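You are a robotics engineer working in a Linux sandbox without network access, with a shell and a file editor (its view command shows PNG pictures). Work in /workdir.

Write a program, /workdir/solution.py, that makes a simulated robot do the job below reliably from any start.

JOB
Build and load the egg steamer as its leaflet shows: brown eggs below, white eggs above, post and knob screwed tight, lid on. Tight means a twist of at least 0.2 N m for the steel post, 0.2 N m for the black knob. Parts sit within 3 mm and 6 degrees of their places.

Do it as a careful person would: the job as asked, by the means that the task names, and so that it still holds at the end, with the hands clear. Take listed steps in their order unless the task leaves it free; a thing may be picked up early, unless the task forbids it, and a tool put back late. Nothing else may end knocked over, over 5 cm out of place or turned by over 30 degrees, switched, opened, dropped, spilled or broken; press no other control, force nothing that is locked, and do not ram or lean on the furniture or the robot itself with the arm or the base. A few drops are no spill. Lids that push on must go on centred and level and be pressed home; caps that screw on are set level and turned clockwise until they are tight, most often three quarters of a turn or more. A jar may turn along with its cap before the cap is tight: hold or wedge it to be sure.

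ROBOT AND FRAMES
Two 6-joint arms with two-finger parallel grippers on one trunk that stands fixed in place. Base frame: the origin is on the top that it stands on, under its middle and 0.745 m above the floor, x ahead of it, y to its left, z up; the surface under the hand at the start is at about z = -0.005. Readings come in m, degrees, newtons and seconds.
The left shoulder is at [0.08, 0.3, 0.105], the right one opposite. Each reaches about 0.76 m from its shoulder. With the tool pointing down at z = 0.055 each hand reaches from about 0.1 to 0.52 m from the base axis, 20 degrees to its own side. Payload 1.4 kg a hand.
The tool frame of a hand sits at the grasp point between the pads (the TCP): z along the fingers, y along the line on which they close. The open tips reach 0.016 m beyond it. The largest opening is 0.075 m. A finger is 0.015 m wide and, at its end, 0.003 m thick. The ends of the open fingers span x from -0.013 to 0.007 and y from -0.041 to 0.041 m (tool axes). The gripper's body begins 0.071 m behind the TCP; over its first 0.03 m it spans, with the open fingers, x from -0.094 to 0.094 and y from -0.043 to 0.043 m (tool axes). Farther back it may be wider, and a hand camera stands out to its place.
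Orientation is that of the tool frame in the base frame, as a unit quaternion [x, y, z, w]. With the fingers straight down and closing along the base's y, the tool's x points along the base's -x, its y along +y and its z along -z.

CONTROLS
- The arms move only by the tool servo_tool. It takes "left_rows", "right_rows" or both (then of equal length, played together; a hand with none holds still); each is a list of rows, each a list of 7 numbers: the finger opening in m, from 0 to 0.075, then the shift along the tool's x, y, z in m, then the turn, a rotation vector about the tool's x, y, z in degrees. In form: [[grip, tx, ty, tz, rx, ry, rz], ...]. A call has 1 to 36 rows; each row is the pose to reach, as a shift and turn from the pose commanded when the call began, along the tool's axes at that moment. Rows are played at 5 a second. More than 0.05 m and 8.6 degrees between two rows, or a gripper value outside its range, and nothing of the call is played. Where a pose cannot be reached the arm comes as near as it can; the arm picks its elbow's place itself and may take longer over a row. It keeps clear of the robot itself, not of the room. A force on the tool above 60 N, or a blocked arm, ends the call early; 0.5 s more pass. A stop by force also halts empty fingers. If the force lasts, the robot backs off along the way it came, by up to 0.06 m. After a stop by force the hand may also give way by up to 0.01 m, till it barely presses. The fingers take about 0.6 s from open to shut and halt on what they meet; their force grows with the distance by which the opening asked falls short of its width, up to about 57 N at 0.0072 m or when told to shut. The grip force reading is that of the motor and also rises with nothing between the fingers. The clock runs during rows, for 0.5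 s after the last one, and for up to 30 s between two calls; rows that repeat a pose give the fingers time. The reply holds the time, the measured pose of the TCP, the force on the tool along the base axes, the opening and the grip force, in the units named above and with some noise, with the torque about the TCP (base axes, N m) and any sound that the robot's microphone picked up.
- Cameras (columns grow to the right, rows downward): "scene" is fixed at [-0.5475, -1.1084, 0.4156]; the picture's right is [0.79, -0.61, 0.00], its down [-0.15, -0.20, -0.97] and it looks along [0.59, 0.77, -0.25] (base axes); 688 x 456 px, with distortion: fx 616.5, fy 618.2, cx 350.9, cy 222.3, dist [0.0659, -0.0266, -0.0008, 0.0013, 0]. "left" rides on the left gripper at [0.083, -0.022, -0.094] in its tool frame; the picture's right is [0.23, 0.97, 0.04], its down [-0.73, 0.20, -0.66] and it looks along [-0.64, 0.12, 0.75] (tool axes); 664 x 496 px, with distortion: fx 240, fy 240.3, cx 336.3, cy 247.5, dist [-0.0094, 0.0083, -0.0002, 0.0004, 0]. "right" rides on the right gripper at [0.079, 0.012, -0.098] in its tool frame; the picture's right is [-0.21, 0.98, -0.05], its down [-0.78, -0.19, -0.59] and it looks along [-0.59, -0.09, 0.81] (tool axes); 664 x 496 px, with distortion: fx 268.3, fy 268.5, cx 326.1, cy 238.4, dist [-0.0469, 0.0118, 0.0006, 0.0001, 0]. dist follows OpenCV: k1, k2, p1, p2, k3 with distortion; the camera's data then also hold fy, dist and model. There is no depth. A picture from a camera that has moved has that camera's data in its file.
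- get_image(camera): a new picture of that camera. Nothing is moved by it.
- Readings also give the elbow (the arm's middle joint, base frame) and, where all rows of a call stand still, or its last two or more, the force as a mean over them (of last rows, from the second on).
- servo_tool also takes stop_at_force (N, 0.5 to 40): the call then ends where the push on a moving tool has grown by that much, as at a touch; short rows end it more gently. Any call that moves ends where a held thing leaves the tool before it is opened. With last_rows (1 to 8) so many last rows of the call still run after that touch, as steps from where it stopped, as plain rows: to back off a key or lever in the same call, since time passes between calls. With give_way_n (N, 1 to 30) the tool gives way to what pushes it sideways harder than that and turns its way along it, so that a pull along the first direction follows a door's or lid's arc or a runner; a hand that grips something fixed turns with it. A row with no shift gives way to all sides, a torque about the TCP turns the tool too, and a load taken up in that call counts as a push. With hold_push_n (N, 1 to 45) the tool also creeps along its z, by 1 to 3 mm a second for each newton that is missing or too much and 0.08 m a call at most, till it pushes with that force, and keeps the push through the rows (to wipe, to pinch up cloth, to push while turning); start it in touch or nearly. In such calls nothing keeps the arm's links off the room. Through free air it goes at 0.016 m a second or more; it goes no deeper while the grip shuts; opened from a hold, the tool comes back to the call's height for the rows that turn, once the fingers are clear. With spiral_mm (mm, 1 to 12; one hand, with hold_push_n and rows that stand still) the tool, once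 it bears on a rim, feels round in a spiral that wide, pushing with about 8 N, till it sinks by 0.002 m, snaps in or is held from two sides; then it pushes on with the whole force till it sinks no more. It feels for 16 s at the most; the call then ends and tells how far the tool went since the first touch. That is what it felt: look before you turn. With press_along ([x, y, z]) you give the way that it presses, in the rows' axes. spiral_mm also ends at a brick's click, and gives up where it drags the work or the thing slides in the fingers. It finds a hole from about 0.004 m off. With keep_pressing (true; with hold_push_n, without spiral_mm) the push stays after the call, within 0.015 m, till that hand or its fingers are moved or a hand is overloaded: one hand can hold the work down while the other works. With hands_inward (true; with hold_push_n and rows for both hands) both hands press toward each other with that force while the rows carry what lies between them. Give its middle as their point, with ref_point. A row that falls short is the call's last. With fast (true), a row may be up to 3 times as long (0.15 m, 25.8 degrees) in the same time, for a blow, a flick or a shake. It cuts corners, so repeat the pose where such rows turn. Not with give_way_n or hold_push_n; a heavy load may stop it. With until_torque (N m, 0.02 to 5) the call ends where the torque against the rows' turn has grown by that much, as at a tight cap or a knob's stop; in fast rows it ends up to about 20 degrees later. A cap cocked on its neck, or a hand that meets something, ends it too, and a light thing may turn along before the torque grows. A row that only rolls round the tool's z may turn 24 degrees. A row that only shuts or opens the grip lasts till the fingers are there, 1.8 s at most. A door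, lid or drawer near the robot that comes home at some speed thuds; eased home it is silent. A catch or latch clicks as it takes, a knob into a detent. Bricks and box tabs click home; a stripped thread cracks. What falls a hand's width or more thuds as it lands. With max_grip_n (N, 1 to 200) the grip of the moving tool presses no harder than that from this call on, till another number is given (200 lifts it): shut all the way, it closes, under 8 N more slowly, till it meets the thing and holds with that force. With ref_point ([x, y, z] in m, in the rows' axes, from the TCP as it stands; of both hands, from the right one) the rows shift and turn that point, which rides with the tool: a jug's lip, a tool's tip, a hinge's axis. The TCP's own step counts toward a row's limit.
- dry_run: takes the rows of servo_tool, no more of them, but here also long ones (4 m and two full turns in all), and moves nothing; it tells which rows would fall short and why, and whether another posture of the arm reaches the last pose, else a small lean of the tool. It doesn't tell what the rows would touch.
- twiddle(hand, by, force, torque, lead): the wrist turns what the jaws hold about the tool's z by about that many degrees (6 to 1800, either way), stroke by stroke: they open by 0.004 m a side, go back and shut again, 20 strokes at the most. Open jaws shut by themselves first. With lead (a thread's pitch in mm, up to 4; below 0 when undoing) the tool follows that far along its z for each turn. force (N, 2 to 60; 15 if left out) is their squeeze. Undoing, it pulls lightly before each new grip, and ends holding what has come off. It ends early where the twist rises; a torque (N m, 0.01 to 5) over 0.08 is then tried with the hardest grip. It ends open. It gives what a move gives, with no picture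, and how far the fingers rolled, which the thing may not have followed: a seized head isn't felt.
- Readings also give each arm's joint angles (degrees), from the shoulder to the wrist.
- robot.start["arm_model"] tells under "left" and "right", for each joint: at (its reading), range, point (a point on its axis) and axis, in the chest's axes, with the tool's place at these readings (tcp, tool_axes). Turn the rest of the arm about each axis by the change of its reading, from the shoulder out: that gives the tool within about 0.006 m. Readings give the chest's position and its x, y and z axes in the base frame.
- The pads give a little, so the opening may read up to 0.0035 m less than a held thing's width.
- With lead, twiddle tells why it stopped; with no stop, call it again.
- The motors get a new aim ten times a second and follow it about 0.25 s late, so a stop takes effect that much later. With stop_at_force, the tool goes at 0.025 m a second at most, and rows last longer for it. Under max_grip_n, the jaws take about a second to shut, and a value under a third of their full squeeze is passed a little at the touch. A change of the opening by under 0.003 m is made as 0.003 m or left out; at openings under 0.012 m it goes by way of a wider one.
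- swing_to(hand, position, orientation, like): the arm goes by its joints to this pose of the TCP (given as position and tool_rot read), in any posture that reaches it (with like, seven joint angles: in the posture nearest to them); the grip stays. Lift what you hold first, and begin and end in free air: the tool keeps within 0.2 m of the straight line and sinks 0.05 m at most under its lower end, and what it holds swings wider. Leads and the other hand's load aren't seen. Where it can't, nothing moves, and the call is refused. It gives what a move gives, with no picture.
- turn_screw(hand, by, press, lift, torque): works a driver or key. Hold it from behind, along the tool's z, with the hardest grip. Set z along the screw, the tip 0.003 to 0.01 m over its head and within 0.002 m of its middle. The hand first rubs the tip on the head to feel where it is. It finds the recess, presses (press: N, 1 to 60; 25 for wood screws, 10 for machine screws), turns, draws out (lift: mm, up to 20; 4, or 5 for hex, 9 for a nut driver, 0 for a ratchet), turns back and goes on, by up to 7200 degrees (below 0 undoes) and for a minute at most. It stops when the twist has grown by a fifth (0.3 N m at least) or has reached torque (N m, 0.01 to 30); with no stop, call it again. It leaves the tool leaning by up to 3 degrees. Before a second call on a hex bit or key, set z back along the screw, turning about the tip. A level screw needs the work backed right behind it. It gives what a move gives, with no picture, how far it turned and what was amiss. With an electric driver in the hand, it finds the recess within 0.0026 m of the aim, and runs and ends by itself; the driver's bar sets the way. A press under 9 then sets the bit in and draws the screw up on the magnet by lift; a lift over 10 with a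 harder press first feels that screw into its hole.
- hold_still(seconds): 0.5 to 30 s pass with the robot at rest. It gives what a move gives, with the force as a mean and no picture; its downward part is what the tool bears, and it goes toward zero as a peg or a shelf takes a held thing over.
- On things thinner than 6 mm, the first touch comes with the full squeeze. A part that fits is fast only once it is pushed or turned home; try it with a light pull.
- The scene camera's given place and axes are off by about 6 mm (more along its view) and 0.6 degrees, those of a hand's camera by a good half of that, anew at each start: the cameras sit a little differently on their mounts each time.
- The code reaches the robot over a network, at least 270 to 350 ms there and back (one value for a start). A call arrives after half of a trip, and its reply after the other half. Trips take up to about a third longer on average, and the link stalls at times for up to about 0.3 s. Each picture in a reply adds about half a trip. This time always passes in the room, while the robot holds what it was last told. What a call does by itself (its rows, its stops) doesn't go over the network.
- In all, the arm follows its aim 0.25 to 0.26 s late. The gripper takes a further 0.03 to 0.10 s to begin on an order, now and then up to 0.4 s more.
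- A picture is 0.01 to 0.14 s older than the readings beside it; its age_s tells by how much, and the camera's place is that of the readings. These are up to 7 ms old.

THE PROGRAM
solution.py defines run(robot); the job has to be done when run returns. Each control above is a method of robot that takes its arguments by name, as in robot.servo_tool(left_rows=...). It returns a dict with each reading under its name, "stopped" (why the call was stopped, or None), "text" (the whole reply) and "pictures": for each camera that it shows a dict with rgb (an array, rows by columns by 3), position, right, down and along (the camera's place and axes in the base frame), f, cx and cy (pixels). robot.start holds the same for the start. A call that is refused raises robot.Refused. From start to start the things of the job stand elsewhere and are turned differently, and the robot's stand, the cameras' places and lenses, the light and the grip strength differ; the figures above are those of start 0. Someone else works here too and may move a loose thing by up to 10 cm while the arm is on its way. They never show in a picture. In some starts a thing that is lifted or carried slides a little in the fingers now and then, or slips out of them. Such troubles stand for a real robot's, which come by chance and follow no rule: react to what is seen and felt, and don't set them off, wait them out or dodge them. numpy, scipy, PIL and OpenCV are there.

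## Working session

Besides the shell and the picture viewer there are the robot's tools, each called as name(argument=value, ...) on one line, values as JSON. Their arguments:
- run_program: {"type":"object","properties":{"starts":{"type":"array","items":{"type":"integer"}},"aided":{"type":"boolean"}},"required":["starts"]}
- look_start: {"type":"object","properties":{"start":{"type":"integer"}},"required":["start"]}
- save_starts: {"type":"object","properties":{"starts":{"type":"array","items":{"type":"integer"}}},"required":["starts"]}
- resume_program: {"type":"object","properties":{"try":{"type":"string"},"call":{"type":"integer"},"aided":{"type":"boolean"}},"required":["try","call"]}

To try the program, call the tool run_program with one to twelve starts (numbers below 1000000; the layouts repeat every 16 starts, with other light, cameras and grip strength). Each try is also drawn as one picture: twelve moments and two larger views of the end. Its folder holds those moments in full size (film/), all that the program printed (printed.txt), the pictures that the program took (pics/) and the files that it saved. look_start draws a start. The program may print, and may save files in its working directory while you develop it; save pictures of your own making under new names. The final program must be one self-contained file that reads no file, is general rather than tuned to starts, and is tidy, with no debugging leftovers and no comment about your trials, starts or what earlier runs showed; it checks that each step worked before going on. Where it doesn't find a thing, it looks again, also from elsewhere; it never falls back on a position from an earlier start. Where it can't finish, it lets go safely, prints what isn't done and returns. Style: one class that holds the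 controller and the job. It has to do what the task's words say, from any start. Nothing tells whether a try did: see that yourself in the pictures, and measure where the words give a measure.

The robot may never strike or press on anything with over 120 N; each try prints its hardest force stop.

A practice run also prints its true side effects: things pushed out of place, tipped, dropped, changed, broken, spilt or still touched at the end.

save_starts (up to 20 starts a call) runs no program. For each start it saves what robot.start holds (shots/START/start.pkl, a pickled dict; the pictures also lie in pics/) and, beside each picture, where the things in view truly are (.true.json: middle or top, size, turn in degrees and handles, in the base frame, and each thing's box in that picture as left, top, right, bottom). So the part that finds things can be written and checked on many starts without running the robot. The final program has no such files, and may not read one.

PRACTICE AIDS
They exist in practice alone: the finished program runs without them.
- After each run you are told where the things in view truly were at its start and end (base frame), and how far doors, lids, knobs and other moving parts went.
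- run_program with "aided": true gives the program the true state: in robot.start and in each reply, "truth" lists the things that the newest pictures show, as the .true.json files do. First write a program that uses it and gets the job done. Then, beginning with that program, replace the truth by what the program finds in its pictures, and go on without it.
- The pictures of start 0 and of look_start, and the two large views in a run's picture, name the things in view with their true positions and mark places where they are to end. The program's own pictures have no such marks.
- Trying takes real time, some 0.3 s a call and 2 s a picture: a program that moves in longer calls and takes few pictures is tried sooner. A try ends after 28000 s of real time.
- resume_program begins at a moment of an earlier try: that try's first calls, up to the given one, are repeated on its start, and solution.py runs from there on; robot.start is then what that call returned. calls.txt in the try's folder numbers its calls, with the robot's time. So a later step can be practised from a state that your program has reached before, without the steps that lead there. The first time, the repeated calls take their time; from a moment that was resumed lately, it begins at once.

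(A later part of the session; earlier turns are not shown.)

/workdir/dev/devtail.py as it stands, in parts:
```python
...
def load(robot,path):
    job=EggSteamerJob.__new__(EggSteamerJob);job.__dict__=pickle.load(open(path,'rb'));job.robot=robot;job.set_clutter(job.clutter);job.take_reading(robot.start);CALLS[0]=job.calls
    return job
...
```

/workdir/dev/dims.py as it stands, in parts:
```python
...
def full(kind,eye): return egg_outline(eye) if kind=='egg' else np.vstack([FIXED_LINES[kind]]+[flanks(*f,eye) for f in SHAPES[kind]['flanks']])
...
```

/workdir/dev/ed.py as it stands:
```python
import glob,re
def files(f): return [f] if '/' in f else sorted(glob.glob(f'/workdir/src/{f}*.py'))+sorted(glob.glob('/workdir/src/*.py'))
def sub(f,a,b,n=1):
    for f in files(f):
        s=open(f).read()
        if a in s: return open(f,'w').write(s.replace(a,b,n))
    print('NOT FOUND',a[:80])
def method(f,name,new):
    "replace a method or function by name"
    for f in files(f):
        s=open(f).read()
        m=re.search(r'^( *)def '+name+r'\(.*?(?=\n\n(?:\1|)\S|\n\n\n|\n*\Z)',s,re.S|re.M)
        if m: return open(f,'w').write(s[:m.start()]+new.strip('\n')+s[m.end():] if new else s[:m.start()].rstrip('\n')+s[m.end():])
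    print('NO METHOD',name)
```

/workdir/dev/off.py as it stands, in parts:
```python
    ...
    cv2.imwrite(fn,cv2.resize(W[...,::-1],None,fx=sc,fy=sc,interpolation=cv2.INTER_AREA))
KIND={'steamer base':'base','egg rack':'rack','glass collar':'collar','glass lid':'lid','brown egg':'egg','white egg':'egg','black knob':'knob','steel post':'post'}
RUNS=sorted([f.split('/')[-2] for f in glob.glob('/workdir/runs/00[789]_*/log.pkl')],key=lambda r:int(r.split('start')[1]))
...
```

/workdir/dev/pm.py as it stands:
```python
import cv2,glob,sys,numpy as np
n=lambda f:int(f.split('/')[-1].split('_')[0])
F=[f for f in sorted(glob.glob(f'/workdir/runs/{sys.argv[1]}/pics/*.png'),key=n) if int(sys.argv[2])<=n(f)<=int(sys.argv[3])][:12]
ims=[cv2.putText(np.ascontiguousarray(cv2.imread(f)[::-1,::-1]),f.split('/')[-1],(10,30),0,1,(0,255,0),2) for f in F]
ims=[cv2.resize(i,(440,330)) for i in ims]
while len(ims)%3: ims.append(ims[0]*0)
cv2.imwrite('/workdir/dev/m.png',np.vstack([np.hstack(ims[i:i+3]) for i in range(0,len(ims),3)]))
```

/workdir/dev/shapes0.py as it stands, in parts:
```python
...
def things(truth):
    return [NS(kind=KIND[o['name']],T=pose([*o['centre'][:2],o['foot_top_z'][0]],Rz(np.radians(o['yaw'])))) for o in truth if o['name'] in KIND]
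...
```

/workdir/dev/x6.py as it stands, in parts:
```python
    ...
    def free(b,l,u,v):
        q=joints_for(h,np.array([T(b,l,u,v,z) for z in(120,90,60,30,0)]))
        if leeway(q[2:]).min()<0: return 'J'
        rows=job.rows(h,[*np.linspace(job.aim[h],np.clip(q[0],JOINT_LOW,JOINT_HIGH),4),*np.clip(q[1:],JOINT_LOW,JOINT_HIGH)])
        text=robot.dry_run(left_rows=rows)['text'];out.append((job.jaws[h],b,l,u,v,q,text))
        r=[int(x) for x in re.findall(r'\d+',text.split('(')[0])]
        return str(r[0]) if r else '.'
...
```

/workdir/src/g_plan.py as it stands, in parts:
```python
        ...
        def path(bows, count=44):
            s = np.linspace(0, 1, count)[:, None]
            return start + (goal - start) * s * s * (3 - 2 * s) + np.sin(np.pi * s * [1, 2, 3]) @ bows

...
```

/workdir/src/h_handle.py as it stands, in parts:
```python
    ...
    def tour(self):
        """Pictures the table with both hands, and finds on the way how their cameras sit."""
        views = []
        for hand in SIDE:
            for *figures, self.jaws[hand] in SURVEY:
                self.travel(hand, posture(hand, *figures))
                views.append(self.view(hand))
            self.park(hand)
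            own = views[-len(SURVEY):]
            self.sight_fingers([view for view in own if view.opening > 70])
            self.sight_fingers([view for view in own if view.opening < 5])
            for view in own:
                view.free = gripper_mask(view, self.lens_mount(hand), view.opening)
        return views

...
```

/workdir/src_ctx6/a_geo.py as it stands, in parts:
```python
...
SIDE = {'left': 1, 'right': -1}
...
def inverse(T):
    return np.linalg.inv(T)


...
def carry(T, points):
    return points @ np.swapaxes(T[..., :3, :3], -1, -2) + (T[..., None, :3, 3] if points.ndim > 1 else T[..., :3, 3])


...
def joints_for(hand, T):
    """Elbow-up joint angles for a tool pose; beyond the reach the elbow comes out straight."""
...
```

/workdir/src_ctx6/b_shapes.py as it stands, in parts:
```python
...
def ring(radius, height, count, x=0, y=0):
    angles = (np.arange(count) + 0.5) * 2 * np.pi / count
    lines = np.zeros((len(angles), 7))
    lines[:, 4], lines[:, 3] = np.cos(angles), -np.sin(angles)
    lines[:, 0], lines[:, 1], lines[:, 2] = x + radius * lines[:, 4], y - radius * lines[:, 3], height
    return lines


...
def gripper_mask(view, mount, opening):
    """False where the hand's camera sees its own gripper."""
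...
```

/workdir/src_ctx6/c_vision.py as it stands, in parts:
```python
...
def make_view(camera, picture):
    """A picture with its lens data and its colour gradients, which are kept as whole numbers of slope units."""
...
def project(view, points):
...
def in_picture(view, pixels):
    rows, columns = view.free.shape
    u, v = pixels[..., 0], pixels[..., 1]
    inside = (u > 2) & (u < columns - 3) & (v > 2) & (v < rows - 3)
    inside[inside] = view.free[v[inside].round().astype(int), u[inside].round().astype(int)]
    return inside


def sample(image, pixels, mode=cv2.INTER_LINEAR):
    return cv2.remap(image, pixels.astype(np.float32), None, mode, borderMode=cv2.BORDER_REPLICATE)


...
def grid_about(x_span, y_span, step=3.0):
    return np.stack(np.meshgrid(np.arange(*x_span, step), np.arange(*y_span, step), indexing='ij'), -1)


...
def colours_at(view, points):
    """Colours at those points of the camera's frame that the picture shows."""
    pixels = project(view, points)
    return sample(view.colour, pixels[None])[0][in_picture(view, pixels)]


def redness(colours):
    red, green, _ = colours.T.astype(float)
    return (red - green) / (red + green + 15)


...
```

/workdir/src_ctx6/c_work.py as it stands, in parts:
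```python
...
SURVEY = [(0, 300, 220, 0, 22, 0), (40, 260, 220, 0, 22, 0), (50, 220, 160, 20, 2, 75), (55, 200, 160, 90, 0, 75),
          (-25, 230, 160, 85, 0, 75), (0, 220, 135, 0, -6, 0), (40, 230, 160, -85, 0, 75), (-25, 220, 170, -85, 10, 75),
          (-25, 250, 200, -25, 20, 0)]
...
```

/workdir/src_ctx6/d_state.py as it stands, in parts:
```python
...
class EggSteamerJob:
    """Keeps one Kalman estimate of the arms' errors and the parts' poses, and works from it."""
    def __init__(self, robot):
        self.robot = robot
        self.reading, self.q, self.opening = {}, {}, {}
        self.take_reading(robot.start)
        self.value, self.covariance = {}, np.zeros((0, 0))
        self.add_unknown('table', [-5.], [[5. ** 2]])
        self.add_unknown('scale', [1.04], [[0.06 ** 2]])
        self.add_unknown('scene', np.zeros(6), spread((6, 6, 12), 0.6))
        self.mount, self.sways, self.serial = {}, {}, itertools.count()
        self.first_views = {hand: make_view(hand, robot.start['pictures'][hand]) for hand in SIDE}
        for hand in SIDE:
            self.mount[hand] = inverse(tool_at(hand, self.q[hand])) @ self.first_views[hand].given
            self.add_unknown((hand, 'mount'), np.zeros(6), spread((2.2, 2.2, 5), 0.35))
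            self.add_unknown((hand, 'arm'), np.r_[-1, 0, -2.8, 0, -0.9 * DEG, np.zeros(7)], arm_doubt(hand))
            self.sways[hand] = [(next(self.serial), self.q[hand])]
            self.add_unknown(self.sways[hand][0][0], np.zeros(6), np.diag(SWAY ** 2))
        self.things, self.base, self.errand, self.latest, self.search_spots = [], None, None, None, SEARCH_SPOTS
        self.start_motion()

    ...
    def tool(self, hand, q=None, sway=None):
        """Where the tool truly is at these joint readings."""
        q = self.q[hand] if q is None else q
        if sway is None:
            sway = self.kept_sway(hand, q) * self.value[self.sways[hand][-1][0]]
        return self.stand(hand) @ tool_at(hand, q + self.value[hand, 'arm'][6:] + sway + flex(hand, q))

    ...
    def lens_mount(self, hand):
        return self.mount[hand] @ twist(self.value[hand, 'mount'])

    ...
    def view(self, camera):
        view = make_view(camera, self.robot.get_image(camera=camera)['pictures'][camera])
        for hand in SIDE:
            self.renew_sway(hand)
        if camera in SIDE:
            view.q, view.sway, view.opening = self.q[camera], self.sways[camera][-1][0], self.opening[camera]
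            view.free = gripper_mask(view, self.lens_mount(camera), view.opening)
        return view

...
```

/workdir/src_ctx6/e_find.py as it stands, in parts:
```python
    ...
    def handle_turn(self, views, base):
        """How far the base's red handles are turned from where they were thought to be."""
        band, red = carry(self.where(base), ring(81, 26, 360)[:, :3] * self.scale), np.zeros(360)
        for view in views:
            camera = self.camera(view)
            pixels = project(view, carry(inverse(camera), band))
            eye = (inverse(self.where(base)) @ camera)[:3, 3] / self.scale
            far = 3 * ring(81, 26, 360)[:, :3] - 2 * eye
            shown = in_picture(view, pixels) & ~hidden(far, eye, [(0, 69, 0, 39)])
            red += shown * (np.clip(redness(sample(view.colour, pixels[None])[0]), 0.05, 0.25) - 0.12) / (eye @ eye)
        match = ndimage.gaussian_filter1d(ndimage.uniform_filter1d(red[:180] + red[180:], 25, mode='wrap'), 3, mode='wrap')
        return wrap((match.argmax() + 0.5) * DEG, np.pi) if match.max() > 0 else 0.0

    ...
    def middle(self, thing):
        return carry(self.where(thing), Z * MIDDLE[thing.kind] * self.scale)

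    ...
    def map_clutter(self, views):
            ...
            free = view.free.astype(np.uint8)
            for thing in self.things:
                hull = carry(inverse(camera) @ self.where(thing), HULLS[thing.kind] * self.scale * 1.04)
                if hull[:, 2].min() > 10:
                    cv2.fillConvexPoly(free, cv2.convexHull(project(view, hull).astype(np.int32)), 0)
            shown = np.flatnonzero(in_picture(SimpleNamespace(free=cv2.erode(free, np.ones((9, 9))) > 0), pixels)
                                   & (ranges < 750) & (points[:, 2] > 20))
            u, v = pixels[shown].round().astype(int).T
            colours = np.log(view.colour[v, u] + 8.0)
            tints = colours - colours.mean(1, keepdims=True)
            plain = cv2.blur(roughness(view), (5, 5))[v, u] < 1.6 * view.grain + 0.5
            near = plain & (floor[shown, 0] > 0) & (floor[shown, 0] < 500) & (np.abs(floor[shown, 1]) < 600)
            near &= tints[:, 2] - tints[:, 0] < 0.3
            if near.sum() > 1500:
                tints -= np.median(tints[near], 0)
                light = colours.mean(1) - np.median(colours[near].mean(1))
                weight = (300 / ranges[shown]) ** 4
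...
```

```bash
cd /workdir && sed -n '1,40p' src/c_vision.py; sed -n '186,204p' src/c_vision.py; python3 dev/pm.py 032_start75 8 40
```

```text
# ---------------------------------------------------------------- pictures

SLOPE_UNITS = 64


def make_view(camera, picture):
    """A picture with its lens data and its colour gradients, which are kept as whole numbers of slope units."""
    colour = cv2.GaussianBlur(np.asarray(picture['rgb'], np.float32), (0, 0), 0.8)
    vivid = 2 * colour - colour.mean(2, keepdims=True)
    gain = SLOPE_UNITS * 100 / 32 / (cv2.GaussianBlur(colour.mean(2), (0, 0), 8) + 60)[..., None]
    U, _, V = np.linalg.svd(np.array([picture['right'], picture['down'], picture['along']], float).T)
    view = SimpleNamespace(
        camera=camera, picture=picture, given=pose(np.multiply(picture['position'], 1000), U @ V),
        focus=np.array([picture['f'], picture.get('fy', picture['f'])]),
        centre=np.array([picture['cx'], picture['cy']]), lens=np.array(picture.get('dist', np.zeros(5)), float),
        slopes=[np.rint(cv2.Scharr(vivid, -1, *order) * gain).astype(np.int16) for order in ((1, 0), (0, 1))],
        colour=np.rint(colour).astype(np.uint8), free=np.ones(colour.shape[:2], bool))
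    view.grain = max(0.5, float(np.median(roughness(view))))
    return view


def gradients(view, pixels=None):
    """The colours' gradients along the rows and down the columns, at some pixels or all over."""
    return [(slope if pixels is None else sample(slope, pixels, cv2.INTER_CUBIC)).astype(np.float32) / SLOPE_UNITS
            for slope in view.slopes]


def roughness(view, pixels=None):
    return np.sqrt(sum(np.einsum('ijk,ijk->ij', slope, slope) for slope in gradients(view, pixels)))


def project(view, points):
    depth = np.maximum(points[..., 2], 1)
    x, y = np.clip(points[..., 0] / depth, -9, 9), np.clip(points[..., 1] / depth, -9, 9)
    k1, k2, p1, p2, k3 = view.lens
    r = np.minimum(x * x + y * y, 3.2)
    gain = 1 + r * (k1 + r * (k2 + r * k3))
    return np.stack([x * gain + 2 * p1 * x * y + p2 * (r + 2 * x * x),

TABLE_GRID = grid_about((-150, 760), (-750, 750))


def peaks(scores, count):
    tops = np.argwhere((scores >= cv2.dilate(scores, np.ones((11, 11), np.uint8))) & (scores > 0))
    return [tuple(top) for top in tops[np.argsort(-scores[tuple(tops.T)])[:count]]]


def colours_at(view, points):
    """Colours at those points of the camera's frame that the picture shows."""
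    pixels = project(view, points)
    return sample(view.colour, pixels[None])[0][in_picture(view, pixels)]


def redness(colours):
    red, green, _ = colours.T.astype(float)
    return (red - green) / (red + green + 15)
```

View /workdir/dev/m.png

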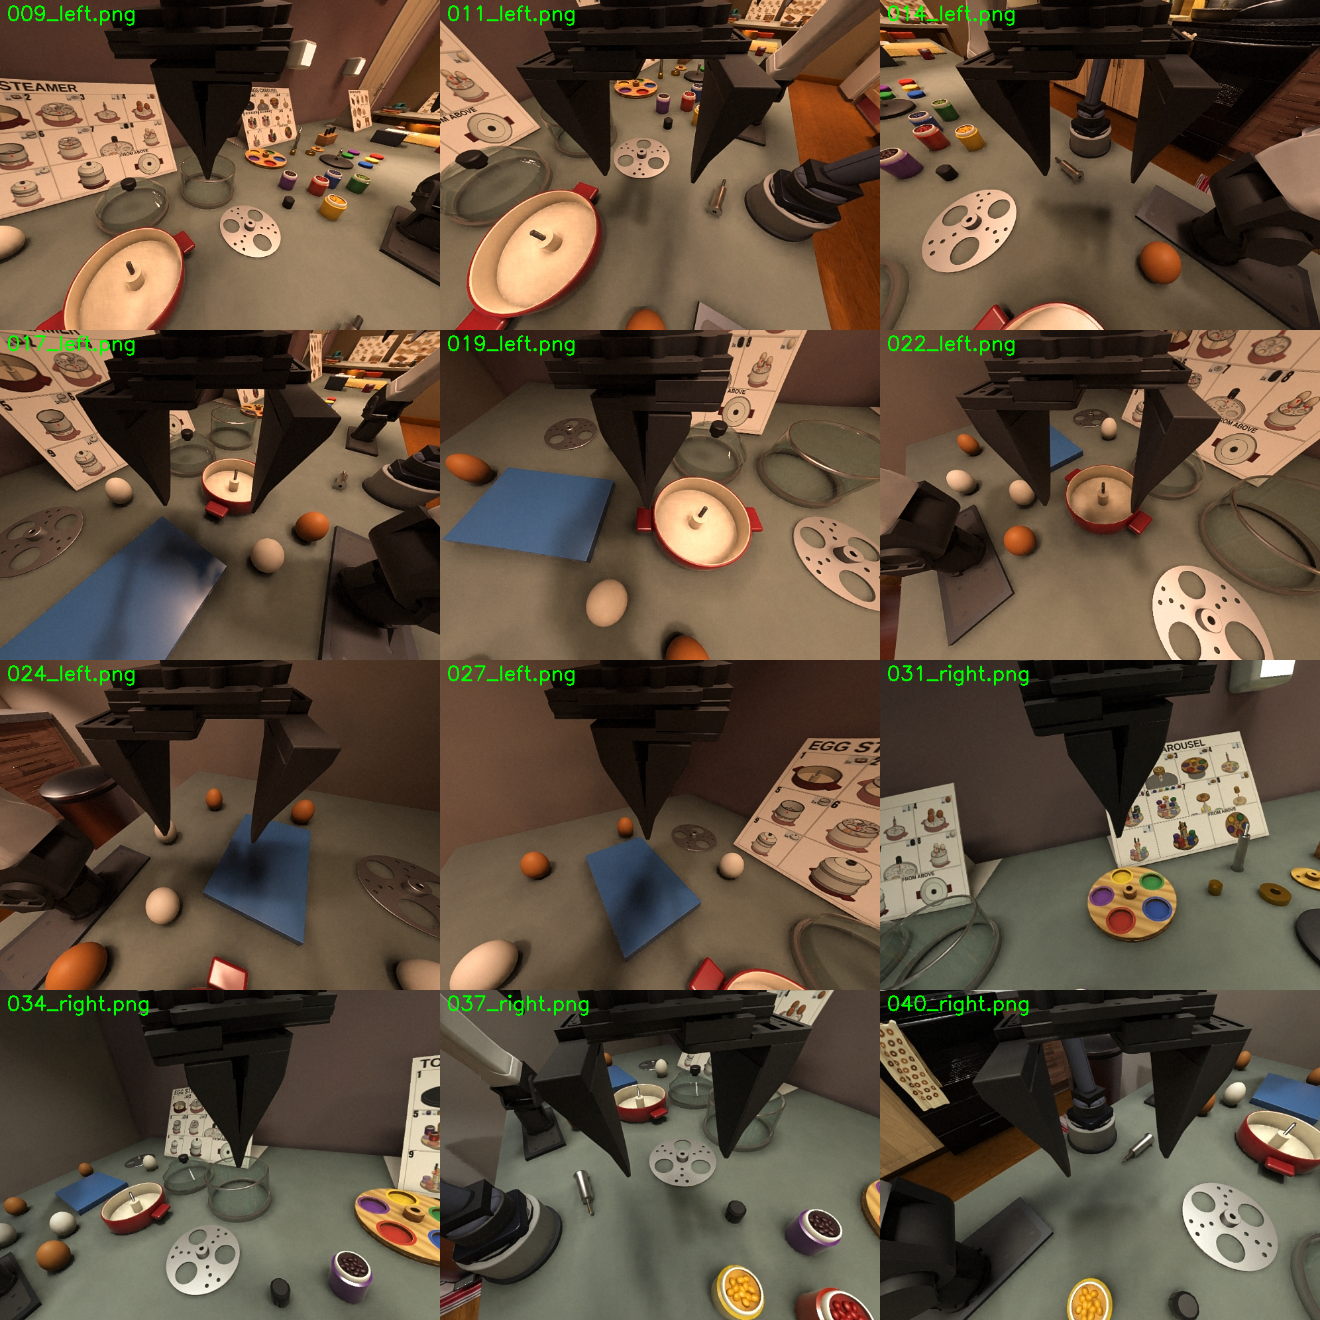

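save_starts(starts=[200,201,202,203,204,205,206,207,208,209,210,211,212,213,214,215,216,217,218,219])

```text
shots/200: start.pkl, pics/000_scene.true.json, pics/000_right.true.json, pics/000_left.true.json
shots/201: start.pkl, pics/000_scene.true.json, pics/000_right.true.json, pics/000_left.true.json
shots/202: start.pkl, 
shots/203: start.pkl, pics/000_scene.true.json, pics/000_right.true.json, pics/000_left.true.json
shots/204: start.pkl, pics/000_scene.true.json, pics/000_right.true.json, pics/000_left.true.json
shots/205: start.pkl, pics/000_scene.true.json, pics/000_right.true.json, pics/000_left.true.json
shots/206: start.pkl, pics/000_scene.true.json, pics/000_right.true.json, pics/000_left.true.json
shots/207: start.pkl, pics/000_scene.true.json, pics/000_right.true.json, pics/000_left.true.json
shots/208: start.pkl, pics/000_scene.true.json, pics/000_right.true.json, pics/000_left.true.json
shots/209: start.pkl, pics/000_scene.true.json, pics/000_right.true.json, pics/000_left.true.json
shots/210: start.pkl, pics/000_scene.true.json, pics/000_right.true.json, pics/000_left.true.json
shots/211: start.pkl, pics/000_scene.true.json, pics/000_right.true.json, pics/000_left.true.json
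shots/212: start.pkl, pics/000_scene.true.json, pics/000_right.true.json, pics/000_left.true.json
shots/213: start.pkl, pics/000_scene.true.json, pics/000_right.true.json, pics/000_left.true.json
shots/214: start.pkl, pics/000_scene.true.json, pics/000_right.true.json, pics/000_left.true.json
shots/215: start.pkl, pics/000_scene.true.json, pics/000_right.true.json, pics/000_left.true.json
shots/216: start.pkl, pics/000_scene.true.json, pics/000_right.true.json, pics/000_left.true.json
shots/217: start.pkl, pics/000_scene.true.json, pics/000_right.true.json, pics/000_left.true.json
shots/218: start.pkl, 
shots/219: start.pkl, pics/000_scene.true.json, pics/000_right.true.json, pics/000_left.true.json
```

save_starts(starts=[75,221,222,223,224,225,226,227,228,229,230,231,232,233,234,235,236,237,238,239])

```text
shots/75: start.pkl, pics/000_scene.true.json, pics/000_right.true.json, pics/000_left.true.json
shots/221: start.pkl, pics/000_scene.true.json, pics/000_right.true.json, pics/000_left.true.json
shots/222: start.pkl, pics/000_scene.true.json, pics/000_right.true.json, pics/000_left.true.json
shots/223: start.pkl, pics/000_scene.true.json, pics/000_right.true.json, pics/000_left.true.json
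shots/224: start.pkl, pics/000_scene.true.json, pics/000_right.true.json, pics/000_left.true.json
shots/225: start.pkl, pics/000_scene.true.json, pics/000_right.true.json, pics/000_left.true.json
shots/226: start.pkl, pics/000_scene.true.json, pics/000_right.true.json, pics/000_left.true.json
shots/227: start.pkl, pics/000_scene.true.json, pics/000_right.true.json, pics/000_left.true.json
shots/228: start.pkl, pics/000_scene.true.json, pics/000_right.true.json, pics/000_left.true.json
shots/229: start.pkl, pics/000_scene.true.json, pics/000_right.true.json, pics/000_left.true.json
shots/230: start.pkl, pics/000_scene.true.json, pics/000_right.true.json, pics/000_left.true.json
shots/231: start.pkl, pics/000_scene.true.json, pics/000_right.true.json, pics/000_left.true.json
shots/232: start.pkl, pics/000_scene.true.json, pics/000_right.true.json, pics/000_left.true.json
shots/233: start.pkl, pics/000_scene.true.json, pics/000_right.true.json, pics/000_left.true.json
shots/234: start.pkl, 
shots/235: start.pkl, pics/000_scene.true.json, pics/000_right.true.json, pics/000_left.true.json
shots/236: start.pkl, pics/000_scene.true.json, pics/000_right.true.json, pics/000_left.true.json
shots/237: start.pkl, pics/000_scene.true.json, pics/000_right.true.json, pics/000_left.true.json
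shots/238: start.pkl, pics/000_scene.true.json, pics/000_right.true.json, pics/000_left.true.json
shots/239: start.pkl, pics/000_scene.true.json, pics/000_right.true.json, pics/000_left.true.json
```

```bash
cd /workdir && ls shots | wc -l; ls shots/5/ shots/5/pics; head -c 600 shots/5/pics/*left*.true.json; df -h . | tail -1
```

```text
75
shots/5/:
pics
start.pkl

shots/5/pics:
000_left.json
000_left.png
000_left.true.json
000_right.json
000_right.png
000_right.true.json
000_scene.json
000_scene.png
000_scene.true.json
{"time_s": 0.0, "things": [{"name": "steamer base", "centre": [0.279, -0.112, 0.027], "size": [0.185, 0.138, 0.059], "yaw": -88.0, "tilt": 0, "foot_top_z": [-0.003, 0.056]}, {"name": "egg rack", "centre": [0.231, -0.353, 0.005], "size": [0.124, 0.124, 0.016], "yaw": 8.0, "tilt": 0, "foot_top_z": [-0.003, 0.013]}, {"name": "glass collar", "centre": [0.506, -0.292, 0.036], "size": [0.146, 0.146, 0.078], "yaw": 70.0, "tilt": 0, "foot_top_z": [-0.003, 0.075]}, {"name": "egg rack", "centre": [0.458, 0.06, 0.005], "size": [0.124, 0.124, 0.016], "yaw": 49.0, "tilt": 0, "foot_top_z": [-0.003, 0.013], /dev/vda        252G   13G   69G  16% /
```

```bash
cd /workdir/dev && export OMP_NUM_THREADS=1; python3 -c "
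import json;d=json.load(open('../shots/5/pics/000_left.true.json'));print(d.keys());print([t for t in d['things'] if len(t)>6][:2])"
cat > col.py <<'E'
from off import *
rows=[]
for d in sorted(glob.glob('/workdir/shots/*'),key=lambda d:int(d.split('/')[-1])):
  for c in SIDE:
    f=f'{d}/pics/000_{c}'
    if not os.path.exists(f+'.true.json'): continue
    P=json.load(open(f+'.json'));P['rgb']=np.array(Image.open(f+'.png').convert('RGB'));v=make_view(c,P)
    g=grid_about((100,500),(-550,550))[::3,::3].reshape(-1,2);p=carry(inverse(v.given),np.c_[g,np.full(len(g),-5)]);p=p[p[:,2]>40]
    v.free[300:]=False
    tab=np.median(colours_at(v,p),0);r={'table':tab}
    for t in json.load(open(f+'.true.json'))['things']:
        if t['name'].endswith('egg') and 'box' in t:
            l,tp,rr,b=t['box'];u,w=int((l+rr)/2),int((tp+b)/2)
            if l>0 and tp>0 and rr<660 and b<490:
                k=np.median(v.colour[w-4:w+5,u-4:u+5].reshape(-1,3),0)
                if k.mean()>45: r.setdefault(t['name'],[]).append(k)
    rows.append((d.split('/')[-1]+c[0],r))
pickle.dump(rows,open('/tmp/col.pkl','wb'))
E
python3 col.py; cat > col2.py <<'E'
from off import *
import matplotlib;matplotlib.use('Agg');import matplotlib.pyplot as plt
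rows=pickle.load(open('/tmp/col.pkl','rb'));f,a=plt.subplots(1,3,figsize=(15,6))
L=lambda k:np.log((k[:2]+3.)/(k[1:]+3.))
for n,r in rows:
    for name,col in(('brown egg','r'),('white egg','b')):
        for k in r.get(name,[]):
            a[0].plot(redness(r['table']),redness(k),col+'.');a[1].plot(L(r['table'])[1],L(k)[1],col+'.');a[2].plot(*(L(k)-L(r['table'])),col+'.')
    a[0].plot(redness(r['table']),-.1,'k|')
for x in a:x.grid()
plt.tight_layout();plt.savefig('m.png',dpi=80)
E
python3 col2.py
```

```text
dict_keys(['time_s', 'things'])
[{'name': 'egg rack', 'centre': [0.458, 0.06, 0.005], 'size': [0.124, 0.124, 0.016], 'yaw': 49.0, 'tilt': 0, 'foot_top_z': [-0.003, 0.013], 'box': [-29, 40, 137, 206]}, {'name': 'brown egg', 'centre': [0.427, 0.206, 0.025], 'size': [0.043, 0.043, 0.055], 'yaw': -101.0, 'tilt': 0, 'foot_top_z': [-0.003, 0.053], 'box': [191, 139, 255, 203]}]Traceback (most recent call last):
  File "/workdir/dev/col2.py", line 2, in <module>
    import matplotlib;matplotlib.use('Agg');import matplotlib.pyplot as plt
    ^^^^^^^^^^^^^^^^^
ModuleNotFoundError: No module named 'matplotlib'
```

View /workdir/dev/m.png

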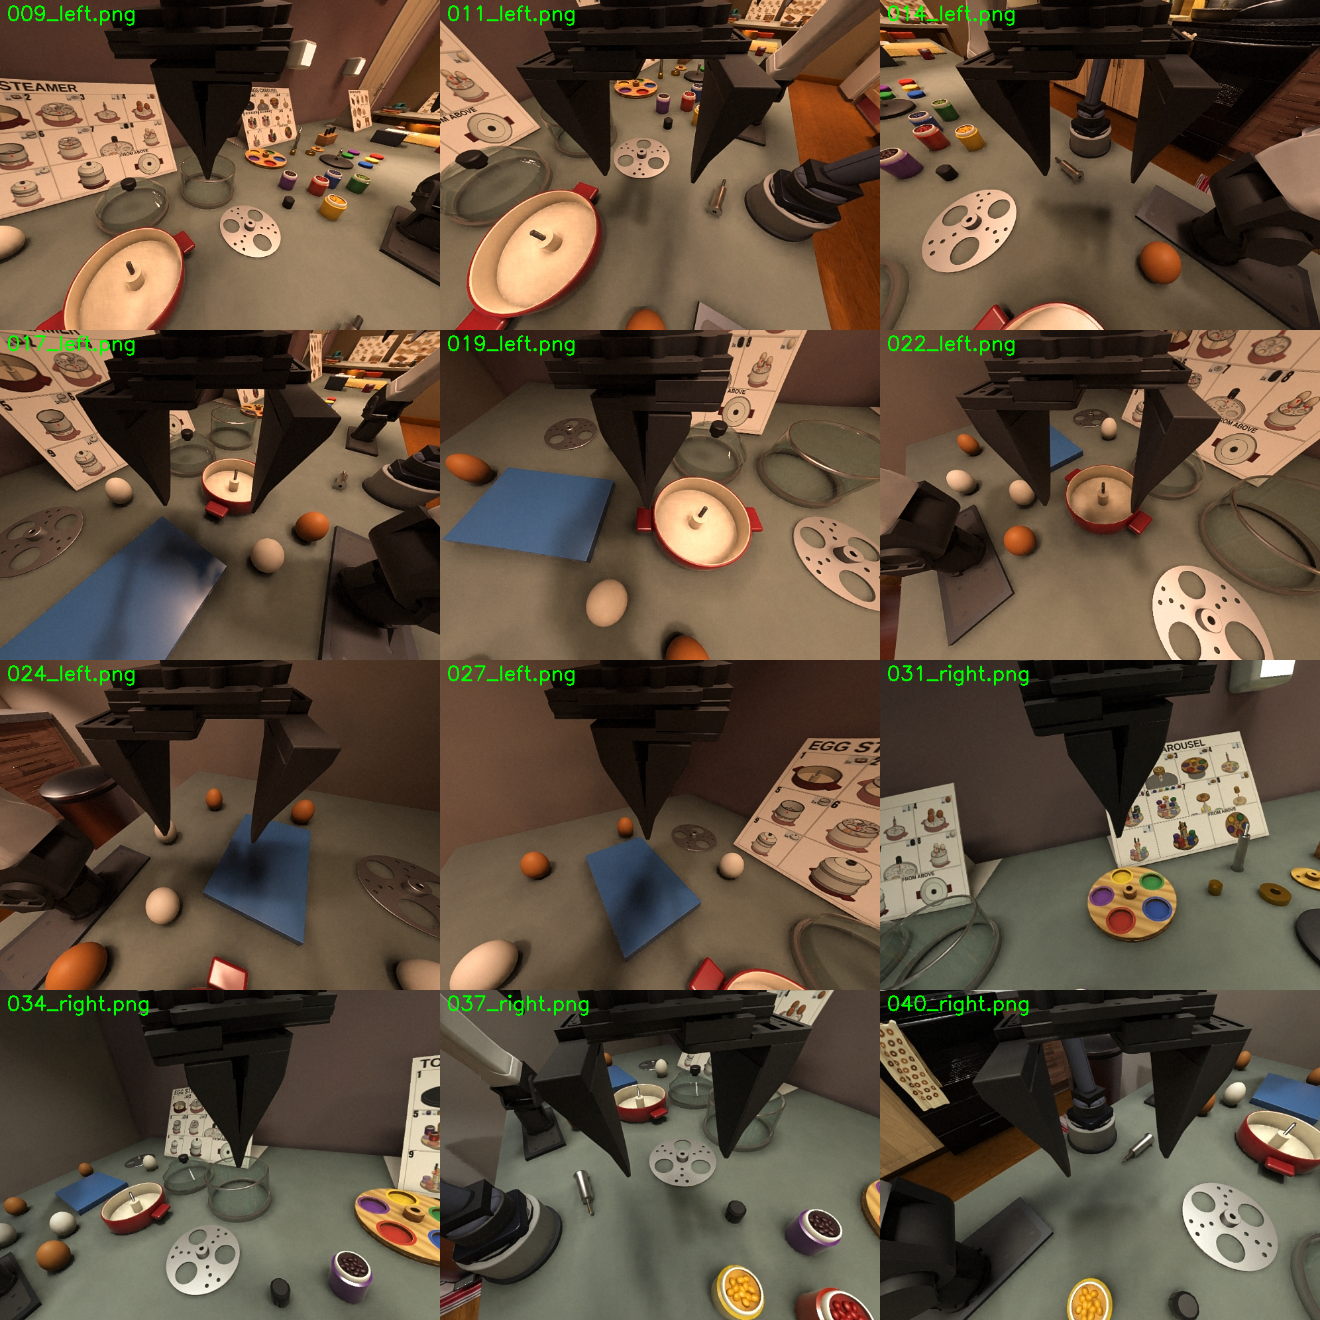

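```bash
cd /workdir/dev && cat > col2.py <<'E'
from off import *
rows=pickle.load(open('/tmp/col.pkl','rb'));pc=[0,2,10,50,90,98,100]
print('table red',np.percentile([redness(r['table']) for n,r in rows],pc),'median tint',np.median([r['table']/r['table'].mean() for n,r in rows],0))
print('table b/r',np.percentile([np.log(r['table'][2]/r['table'][0]) for n,r in rows],pc))
for name in('brown egg','white egg'):
    D=[(redness(k),redness(k*r['table'].mean()/r['table']),n) for n,r in rows for k in r.get(name,[])]
    print(name,len(D),np.percentile([d[0] for d in D],pc),np.percentile([d[1] for d in D],pc))
    D.sort(key=lambda d:d[1]*(1 if name[0]=='b' else -1));print([('%.2f %.2f'%d[:2],d[2]) for d in D[:8]])
E
python3 col2.py
```

```text
table red [-0.08 -0.05 -0.02  0.02  0.07  0.08  0.1 ] median tint [1.07 1.03 0.9 ]
table b/r [-0.42 -0.36 -0.31 -0.18 -0.06  0.02  0.18]
brown egg 52 [0.17 0.18 0.21 0.25 0.31 0.35 0.38] [0.1  0.13 0.17 0.23 0.26 0.31 0.34]
[('0.18 0.10', '32l'), ('0.20 0.13', '208l'), ('0.20 0.14', '0l'), ('0.23 0.14', '216l'), ('0.25 0.17', '224l'), ('0.17 0.17', '232l'), ('0.24 0.17', '211l'), ('0.26 0.18', '14l')]
white egg 50 [0.   0.   0.01 0.04 0.08 0.11 0.11] [-0.06 -0.02 -0.    0.04  0.07  0.12  0.14]
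[('0.06 0.14', '235l'), ('0.07 0.12', '11l'), ('0.08 0.08', '23l'), ('0.01 0.07', '207l'), ('0.11 0.07', '222l'), ('0.07 0.07', '221r'), ('0.07 0.06', '30l'), ('0.08 0.06', '215l')]
```

```bash
cd /workdir/dev && export OMP_NUM_THREADS=1 OPENBLAS_NUM_THREADS=1; cat >> off.py <<'E'
def tour_views(run,j):
    n=lambda f:int(f.split('/')[-1].split('_')[0]);V=[]
    for f in [f for f in sorted(glob.glob(f'/workdir/runs/{run}/pics/*.png'),key=n) if n(f)>0 and 'scene' not in f][:18]:
        c='left' if 'left' in f else 'right';P=json.load(open(f[:-3]+'json'));P['rgb']=np.array(Image.open(f).convert('RGB'));v=make_view(c,P)
        v.q=joints_for(c,v.given@inverse(j.mount[c]));v.opening=SURVEY[len(V)%9][-1];v.free=gripper_mask(v,j.lens_mount(c),v.opening);V.append(v)
    return V
def jobfile(f):
    j=EggSteamerJob.__new__(EggSteamerJob);j.__dict__=pickle.load(open(f,'rb'));return j
E
cat > col3.py <<'E'
from off import *
F={f.split('start')[1].split('/')[0]:f for f in sorted(glob.glob('/workdir/runs/*/job_01_*.pkl'))};rows=[]
for s,f in F.items():
    j=jobfile(f);run=f.split('/')[-2]
    try:V=tour_views(run,j)
    except Exception as e: print(run,e);continue
    for c in SIDE:
        g=grid_about((120,480),(-520,520))[::4,::4].reshape(-1,2);g=np.c_[g,np.full(len(g),-5)];C=[];r={}
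        for v in V:
            if v.camera!=c: continue
            p=carry(inverse(v.given),g);C.append(colours_at(v,p[(p[:,2]>40)&(np.linalg.norm(p,axis=1)<500)]))
            cam=j.tool(c,v.q,0)@j.lens_mount(c)
            for t in j.things:
                if t.kind in('egg','knob','post'):
                    m=carry(inverse(cam),j.middle(t))
                    if m[2]>40 and np.linalg.norm(m)<600:
                        k=colours_at(v,m+ring(9 if t.kind=='egg' else 4,0,16)[:,:3])
                        if len(k)>14: r.setdefault(t.name,[]).append((t.key,np.median(k,0)))
        C=np.vstack(C)+3.;r['table']=np.median(C/C.mean(1,keepdims=True),0);rows.append((s+c[0],r))
pickle.dump(rows,open('/tmp/col3.pkl','wb'))
for n,r in rows:
    o=n+' tab %.2f %.2f'%(np.log(r['table'][0]/r['table'][1])/2,np.log(r['table'][2]/r['table'][0]))
    for name in('brown egg','white egg','black knob','steel post'):
        K=sorted({k for k,_ in r.get(name,[])})
        if K:o+=' | '+name[:2]+' '+' '.join('%d/%d'%(100*np.median([redness(x) for kk,x in r[name] if kk==k]),100*np.median([redness(x/r['table']) for kk,x in r[name] if kk==k])) for k in K)
    print(o)
E
python3 col3.py
```

```text
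0l tab 0.05 -0.17 | br 23/19 23/18 24/19 | wh 5/0 5/0 6/1
0r tab 0.03 -0.19 | br 25/22 24/22 24/22 | wh 3/0 3/0 3/0 | bl 4/2 | st 3/0
1l tab -0.01 -0.08 | br 23/23 23/23 21/22 | wh 1/2 3/3 2/2
1r tab -0.00 -0.07 | br 24/24 25/25 25/25 | wh 2/2 2/3 3/3 | bl 1/2 | st 2/2
4l tab 0.02 -0.23 | br 24/22 25/23 24/22 | wh 4/2 5/3 4/2 | st 6/5
4r tab -0.00 -0.20 | br 19/19 20/20 20/20 | wh 1/1 1/2 | bl 1/1 | st 1/1
7l tab 0.04 -0.20 | br 28/24 25/22 27/23 | wh 6/2 6/2 6/2 | st 5/2
7r tab 0.03 -0.17 | br 25/23 25/23 | wh 5/3 | bl 5/3 | st 4/1
8l tab 0.00 -0.07 | br 24/24 26/26 23/23 | wh 3/3 3/3 -1/-1
8r tab -0.02 -0.03 | br 20/21 22/23 | wh 0/2 1/3 -1/0 | bl 0/1 | st 4/5
53l tab -0.02 -0.10 | br 21/22 22/24 19/21 | wh 2/4 1/3 1/3 | st 2/3
53r tab 0.00 -0.07 | br 24/24 26/26 24/24 | wh 4/4 3/3 3/3 | bl 2/2 | st 5/4
56l tab 0.03 -0.18 | br 26/23 26/23 29/26 | wh 6/3 7/4 1/-1
56r tab -0.01 -0.17 | br 25/25 | wh 1/1 1/2 | bl 3/4 | st 5/6
60l tab 0.02 -0.26 | br 24/22 21/19 22/20 | wh 0/0 3/2 3/1
60r tab 0.04 -0.25 | br 28/24 27/23 | wh 6/1 6/2 5/1 | bl 6/3 | st 10/6
62l tab 0.01 -0.11 | br 28/27 26/25 28/27 | wh 6/4 4/2 4/3 | bl 3/2 | st 3/2
62r tab -0.06 0.04 | bl -3/1 | st -3/2
47l tab 0.04 -0.12 | br 26/22 22/19 23/20 | wh 4/1 3/0 4/1 | bl 3/0 | st 5/2
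47r tab 0.03 -0.10 | br 22/19 21/18 22/19 | wh 4/1 3/0 3/0 | bl 4/1 | st 2/0
51l tab 0.01 -0.15 | br 29/28 26/25 26/26 | wh 3/2 4/3 | bl 3/2
51r tab 0.04 -0.17 | br 29/25 27/23 28/24 | wh 6/2 6/1 6/2 | bl 6/2 | st 7/3
57l tab 0.01 -0.19 | br 26/25 30/29 31/29 | wh 3/1 3/2 5/4 | bl 5/3 | st 5/3
57r tab -0.01 -0.18 | br 23/24 | wh 2/3 1/2 | bl 2/3 | st 0/1
58l tab 0.06 -0.15 | br 29/24 27/22 25/20 | wh 7/1
58r tab 0.01 -0.12 | br 27/27 27/27 | wh 2/2 2/2 3/2 | bl 3/3 | st 2/2
52l tab 0.02 -0.19 | br 27/25 26/24 28/26 | wh 6/4 5/3 5/3 | st 8/6
52r tab 0.03 -0.15 | br 27/24 26/24 26/23 | wh 5/3 5/2 | bl 5/3 | st 5/3
54l tab 0.02 -0.26 | br 27/25 25/23 27/25 | wh 4/3 4/3 5/4
54r tab 0.04 -0.18 | br 28/24 25/21 | wh 7/3 8/3 7/3 | bl 8/4 | st 9/5
59l tab 0.03 -0.11 | br 25/23 26/23 26/23 | wh 7/4 6/4 6/3 | bl 5/3 | st 7/5
59r tab -0.01 -0.06 | br 22/23 | wh 3/4 | bl 4/4 | st 2/2
50l tab -0.00 -0.13 | br 23/23 22/22 24/23 | wh 1/1 2/2 1/1 | bl 1/1 | st 2/2
50r tab 0.00 -0.09 | br 23/23 | bl 0/0 | st 0/0
63l tab -0.03 0.05 | br 24/27 20/23 20/23 | wh 0/2 0/3 0/3 | bl -1/1 | st -1/1
63r tab -0.06 -0.00 | br 20/25 20/25 | wh -1/3 -1/4 -1/4 | bl -1/3 | st -1/4
64l tab 0.01 -0.06 | br 24/23 24/23 21/20 | wh 4/3 4/3 4/3
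64r tab 0.01 -0.18 | br 23/23 23/22 22/22 | wh 4/3 2/2 4/3 | bl 5/4 | st 2/1
65l tab 0.03 -0.15 | br 24/22 25/22 24/21 | wh 6/3 5/2 5/2
65r tab 0.01 -0.24 | br 21/20 22/21 22/22 | wh 3/2 3/2 4/3 | bl 3/2 | st 4/3
66l tab 0.01 -0.09 | br 25/24 24/23 25/24 | wh 3/2 3/2 4/3 | bl 3/2 | st 3/2
66r tab 0.06 -0.25 | br 31/26 | bl 7/2 | st 5/0
71l tab 0.00 -0.12 | br 25/24 21/21 23/22 | wh 3/2 2/2 3/2 | st 3/3
71r tab 0.03 -0.17 | br 23/21 23/21 | wh 5/2 | bl 5/3 | st 3/0
76l tab -0.01 -0.06 | br 20/20 23/23 21/21 | wh 0/0 1/1 1/1
76r tab 0.03 -0.25 | br 26/23 27/24 | wh 5/2 5/2 5/2 | bl 3/0 | st 7/4
72l tab -0.05 -0.02 | br 17/22 16/21 16/20 | wh -4/0 -1/3 -1/2
72r tab -0.04 -0.13 | br 20/24 18/22 | wh -2/1 -2/1 | bl -1/1 | st 1/5
73l tab 0.02 -0.28 | br 27/25 23/21 27/25 | wh 4/2 5/3 | bl 4/3 | st 4/2
73r tab 0.06 -0.35 | br 25/19 | wh 7/1 6/1 | bl 7/2 | st 5/0
75l tab 0.09 -0.46 | br 33/25 14/5 13/4 | wh 12/3 | bl 15/7 | st 16/7
75r tab -0.01 -0.15 | br 23/24 3/4 | bl 2/3 | st 1/2
84l tab 0.01 -0.15 | br 26/25 26/25 29/28 | wh 4/3 4/3 3/2 | st 5/4
84r tab -0.03 -0.01 | br 21/23 20/22 19/22 | wh 0/1 -1/1 | bl 0/2 | st 0/2
92l tab 0.03 -0.19 | br 26/24 23/20 25/22 | wh 3/0 5/2 5/2
92r tab 0.03 -0.10 | br 27/25 26/24 | wh 5/3 5/2 5/3 | bl 3/1 | st 8/5
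94l tab 0.00 -0.12 | br 26/26 25/24 27/27 | wh 5/5 3/3 4/3 | bl 2/2 | st 2/2
94r tab -0.02 -0.12 | bl 1/3 | st 2/4
```

```bash
cd /workdir && PYTHONPATH=dev python3 - <<'E'
from ed import *
sub('c_v',"""colour=np.rint(colour).astype(np.uint8), free=""","""colour=np.rint(colour).astype(np.uint8), cast=np.ones(3), free=""")
sub('c_v','''    """Colours at those points of the camera's frame that the picture shows."""
    pixels = project(view, points)
    return sample(view.colour, pixels[None])[0][in_picture(view, pixels)]
''','''    """Colours, less the camera's cast, at those points of its frame that the picture shows."""
    pixels = project(view, points)
    return sample(view.colour, pixels[None])[0][in_picture(view, pixels)] / view.cast


def colour_cast(views):
    """The tint that the grey table has in one camera's pictures."""
    spots, colours = grid_about((120, 480), (-520, 520))[::4, ::4].reshape(-1, 2), []
    for view in views:
        points = carry(inverse(view.given), np.c_[spots, np.zeros(len(spots))])
        colours.append(colours_at(view, points[points[:, 2] > 40]) + 3)
    colours = np.vstack(colours)
    return np.median(colours / colours.mean(1, keepdims=True), 0)
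''')
sub('e',"redness(sample(view.colour, pixels[None])[0])","redness(sample(view.colour, pixels[None])[0] / view.cast)")
sub('e',"colours = np.log(view.colour[v, u] + 8.0)","colours = np.log(view.colour[v, u] / view.cast + 8)")
sub('d',"""        self.mount, self.sways, self.serial = {}, {}, itertools.count()
""","""        self.mount, self.sways, self.serial = {}, {}, itertools.count()
        self.casts = dict.fromkeys(SIDE, np.ones(3))
""")
sub('d',"""            view.free = gripper_mask(view, self.lens_mount(camera), view.opening)
        return view""","""            view.free, view.cast = gripper_mask(view, self.lens_mount(camera), view.opening), self.casts[camera]
        return view""")
sub('h',"""            for view in own:
                view.free = gripper_mask(view, self.lens_mount(hand), view.opening)
""","""            self.casts[hand] = self.casts[hand] * colour_cast(own)
            for view in own:
                view.free, view.cast = gripper_mask(view, self.lens_mount(hand), view.opening), self.casts[hand]
""")
sub('h',"and finds on the way how their cameras sit.","and finds on the way how their cameras sit and how they tint things.")
E
grep -n "'scene'" src/*.py | cut -c1-150; awk '$1>=774 && $1<=800' runs/032_start94/notes.txt | grep -v "EGGS\| sight" | sed 's/dq \[[^]]*\]//; s/sag \[[^]]*\]//' | cut -c1-220 | head -24; sed -n '774,782p' runs/032_start94/calls.txt; grep -h "left the tool" runs/*/notes.txt | grep EXTRA | cut -c1-200 | sed 's/; the commanded pose is now the measured one//'
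```

```text
src/d_state.py:49:        self.add_unknown('scene', np.zeros(6), spread((6, 6, 12), 0.6))
src/d_state.py:137:        if view.camera == 'scene':
src/d_state.py:138:            return view.given @ twist(self.value['scene'])
src/d_state.py:255:        names += [(hand, 'arm'), (hand, 'mount'), view.sway] if hand in SIDE else ['scene']
774 approach [0.38 0.11 0.16]   F [-3.3, -0.5, 0.9]
775 look left [True]
775   est white egg [488.24 338.81  28.71] z0 28.7 tilt 0.4 true ([490.0, 339.0, 29.0], 0, 15.0, [-1.0, 58.0])
776 approach [-0.45 -1.62  1.23]   F [-3.5, 0.0, 1.1]
777 gripped 45.50 45.58 6.50
778 glide [-2.09 -2.01 -5.18]  F [-2.5, 0.4, -3.8]
779 look left [True]
779   est white egg [485.57 335.07  76.  ] z0 76.0 tilt 0.3 true ([488.0, 336.0, 75.0], 1, 15.0, [45.0, 106.0])
779 path 0 852.12 True True
780 EXTRA servo_tool {'stopped': 'stopped in row 8 (left hand): the held thing left the tool; the commanded pose is now the measured one', 'heard': 'crash', 'stopped in row 8 (left hand)': 'the held thing left the tool; 
780 STOPPED [-5.23  8.15 92.91 52.93 13.89 29.47] [-59.81 -32.    98.81  85.59   0.5    0.49]
782 TROUBLE the left hand was stopped: stopped in row 8 (left hand): the held thing left the tool; the commanded pose is now the measured one 
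784 path 0 124.40 True True
785 RELOCATE white egg [479.83 311.34  -1.12] 0
785 path 0 248.69 True True
787 path 0 473.83 True True
789 path 0 728.07 True True
791 white egg 0.42[652 223]
791 white egg 0.41[583 307]L
791 white egg 0.43[583 307]L
791 PICK white egg left 0.26 lean 24.00 
791 path 0 470.10 True True
793 look left [True]
793   est white egg [555.97 284.48  28.61] z0 28.6 tilt 0.4 true ([558.0, 284.0, 29.0], 0, 9.0, [-1.0, 58.0])
774 1655.8 s servo_tool
775 1656.2 s get_image
776 1658.3 s servo_tool
777 1660.8 s servo_tool
778 1663.0 s servo_tool
779 1663.3 s get_image
780 1667.6 s servo_tool
781 1668.6 s swing_to
782 1670.2 s servo_tool
335 EXTRA servo_tool {'stopped': 'stopped in row 9 (right hand): the held thing left the tool', 'stopped in row 9 (right hand)': 'the held thing left the to
55 EXTRA servo_tool {'stopped': 'stopped in row 4 (right hand): the held thing left the tool', 'stopped in row 4 (right hand)': 'the held thing left the too
1087 EXTRA servo_tool {'stopped': 'stopped in row 4 (right hand): the held thing left the tool', 'stopped in row 4 (right hand)': 'the held thing left the t
1319 EXTRA servo_tool {'stopped': 'stopped in row 21 (left hand): the held thing left the tool', 'stopped in row 21 (left hand)': 'the held thing left the t
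55 EXTRA servo_tool {'stopped': 'stopped in row 1 (left hand): the held thing left the tool', 'stopped in row 1 (left hand)': 'the held thing left the tool;
780 EXTRA servo_tool {'stopped': 'stopped in row 8 (left hand): the held thing left the tool', 'heard': 'crash', 'stopped in row 8 (left hand)': 'the held t
```

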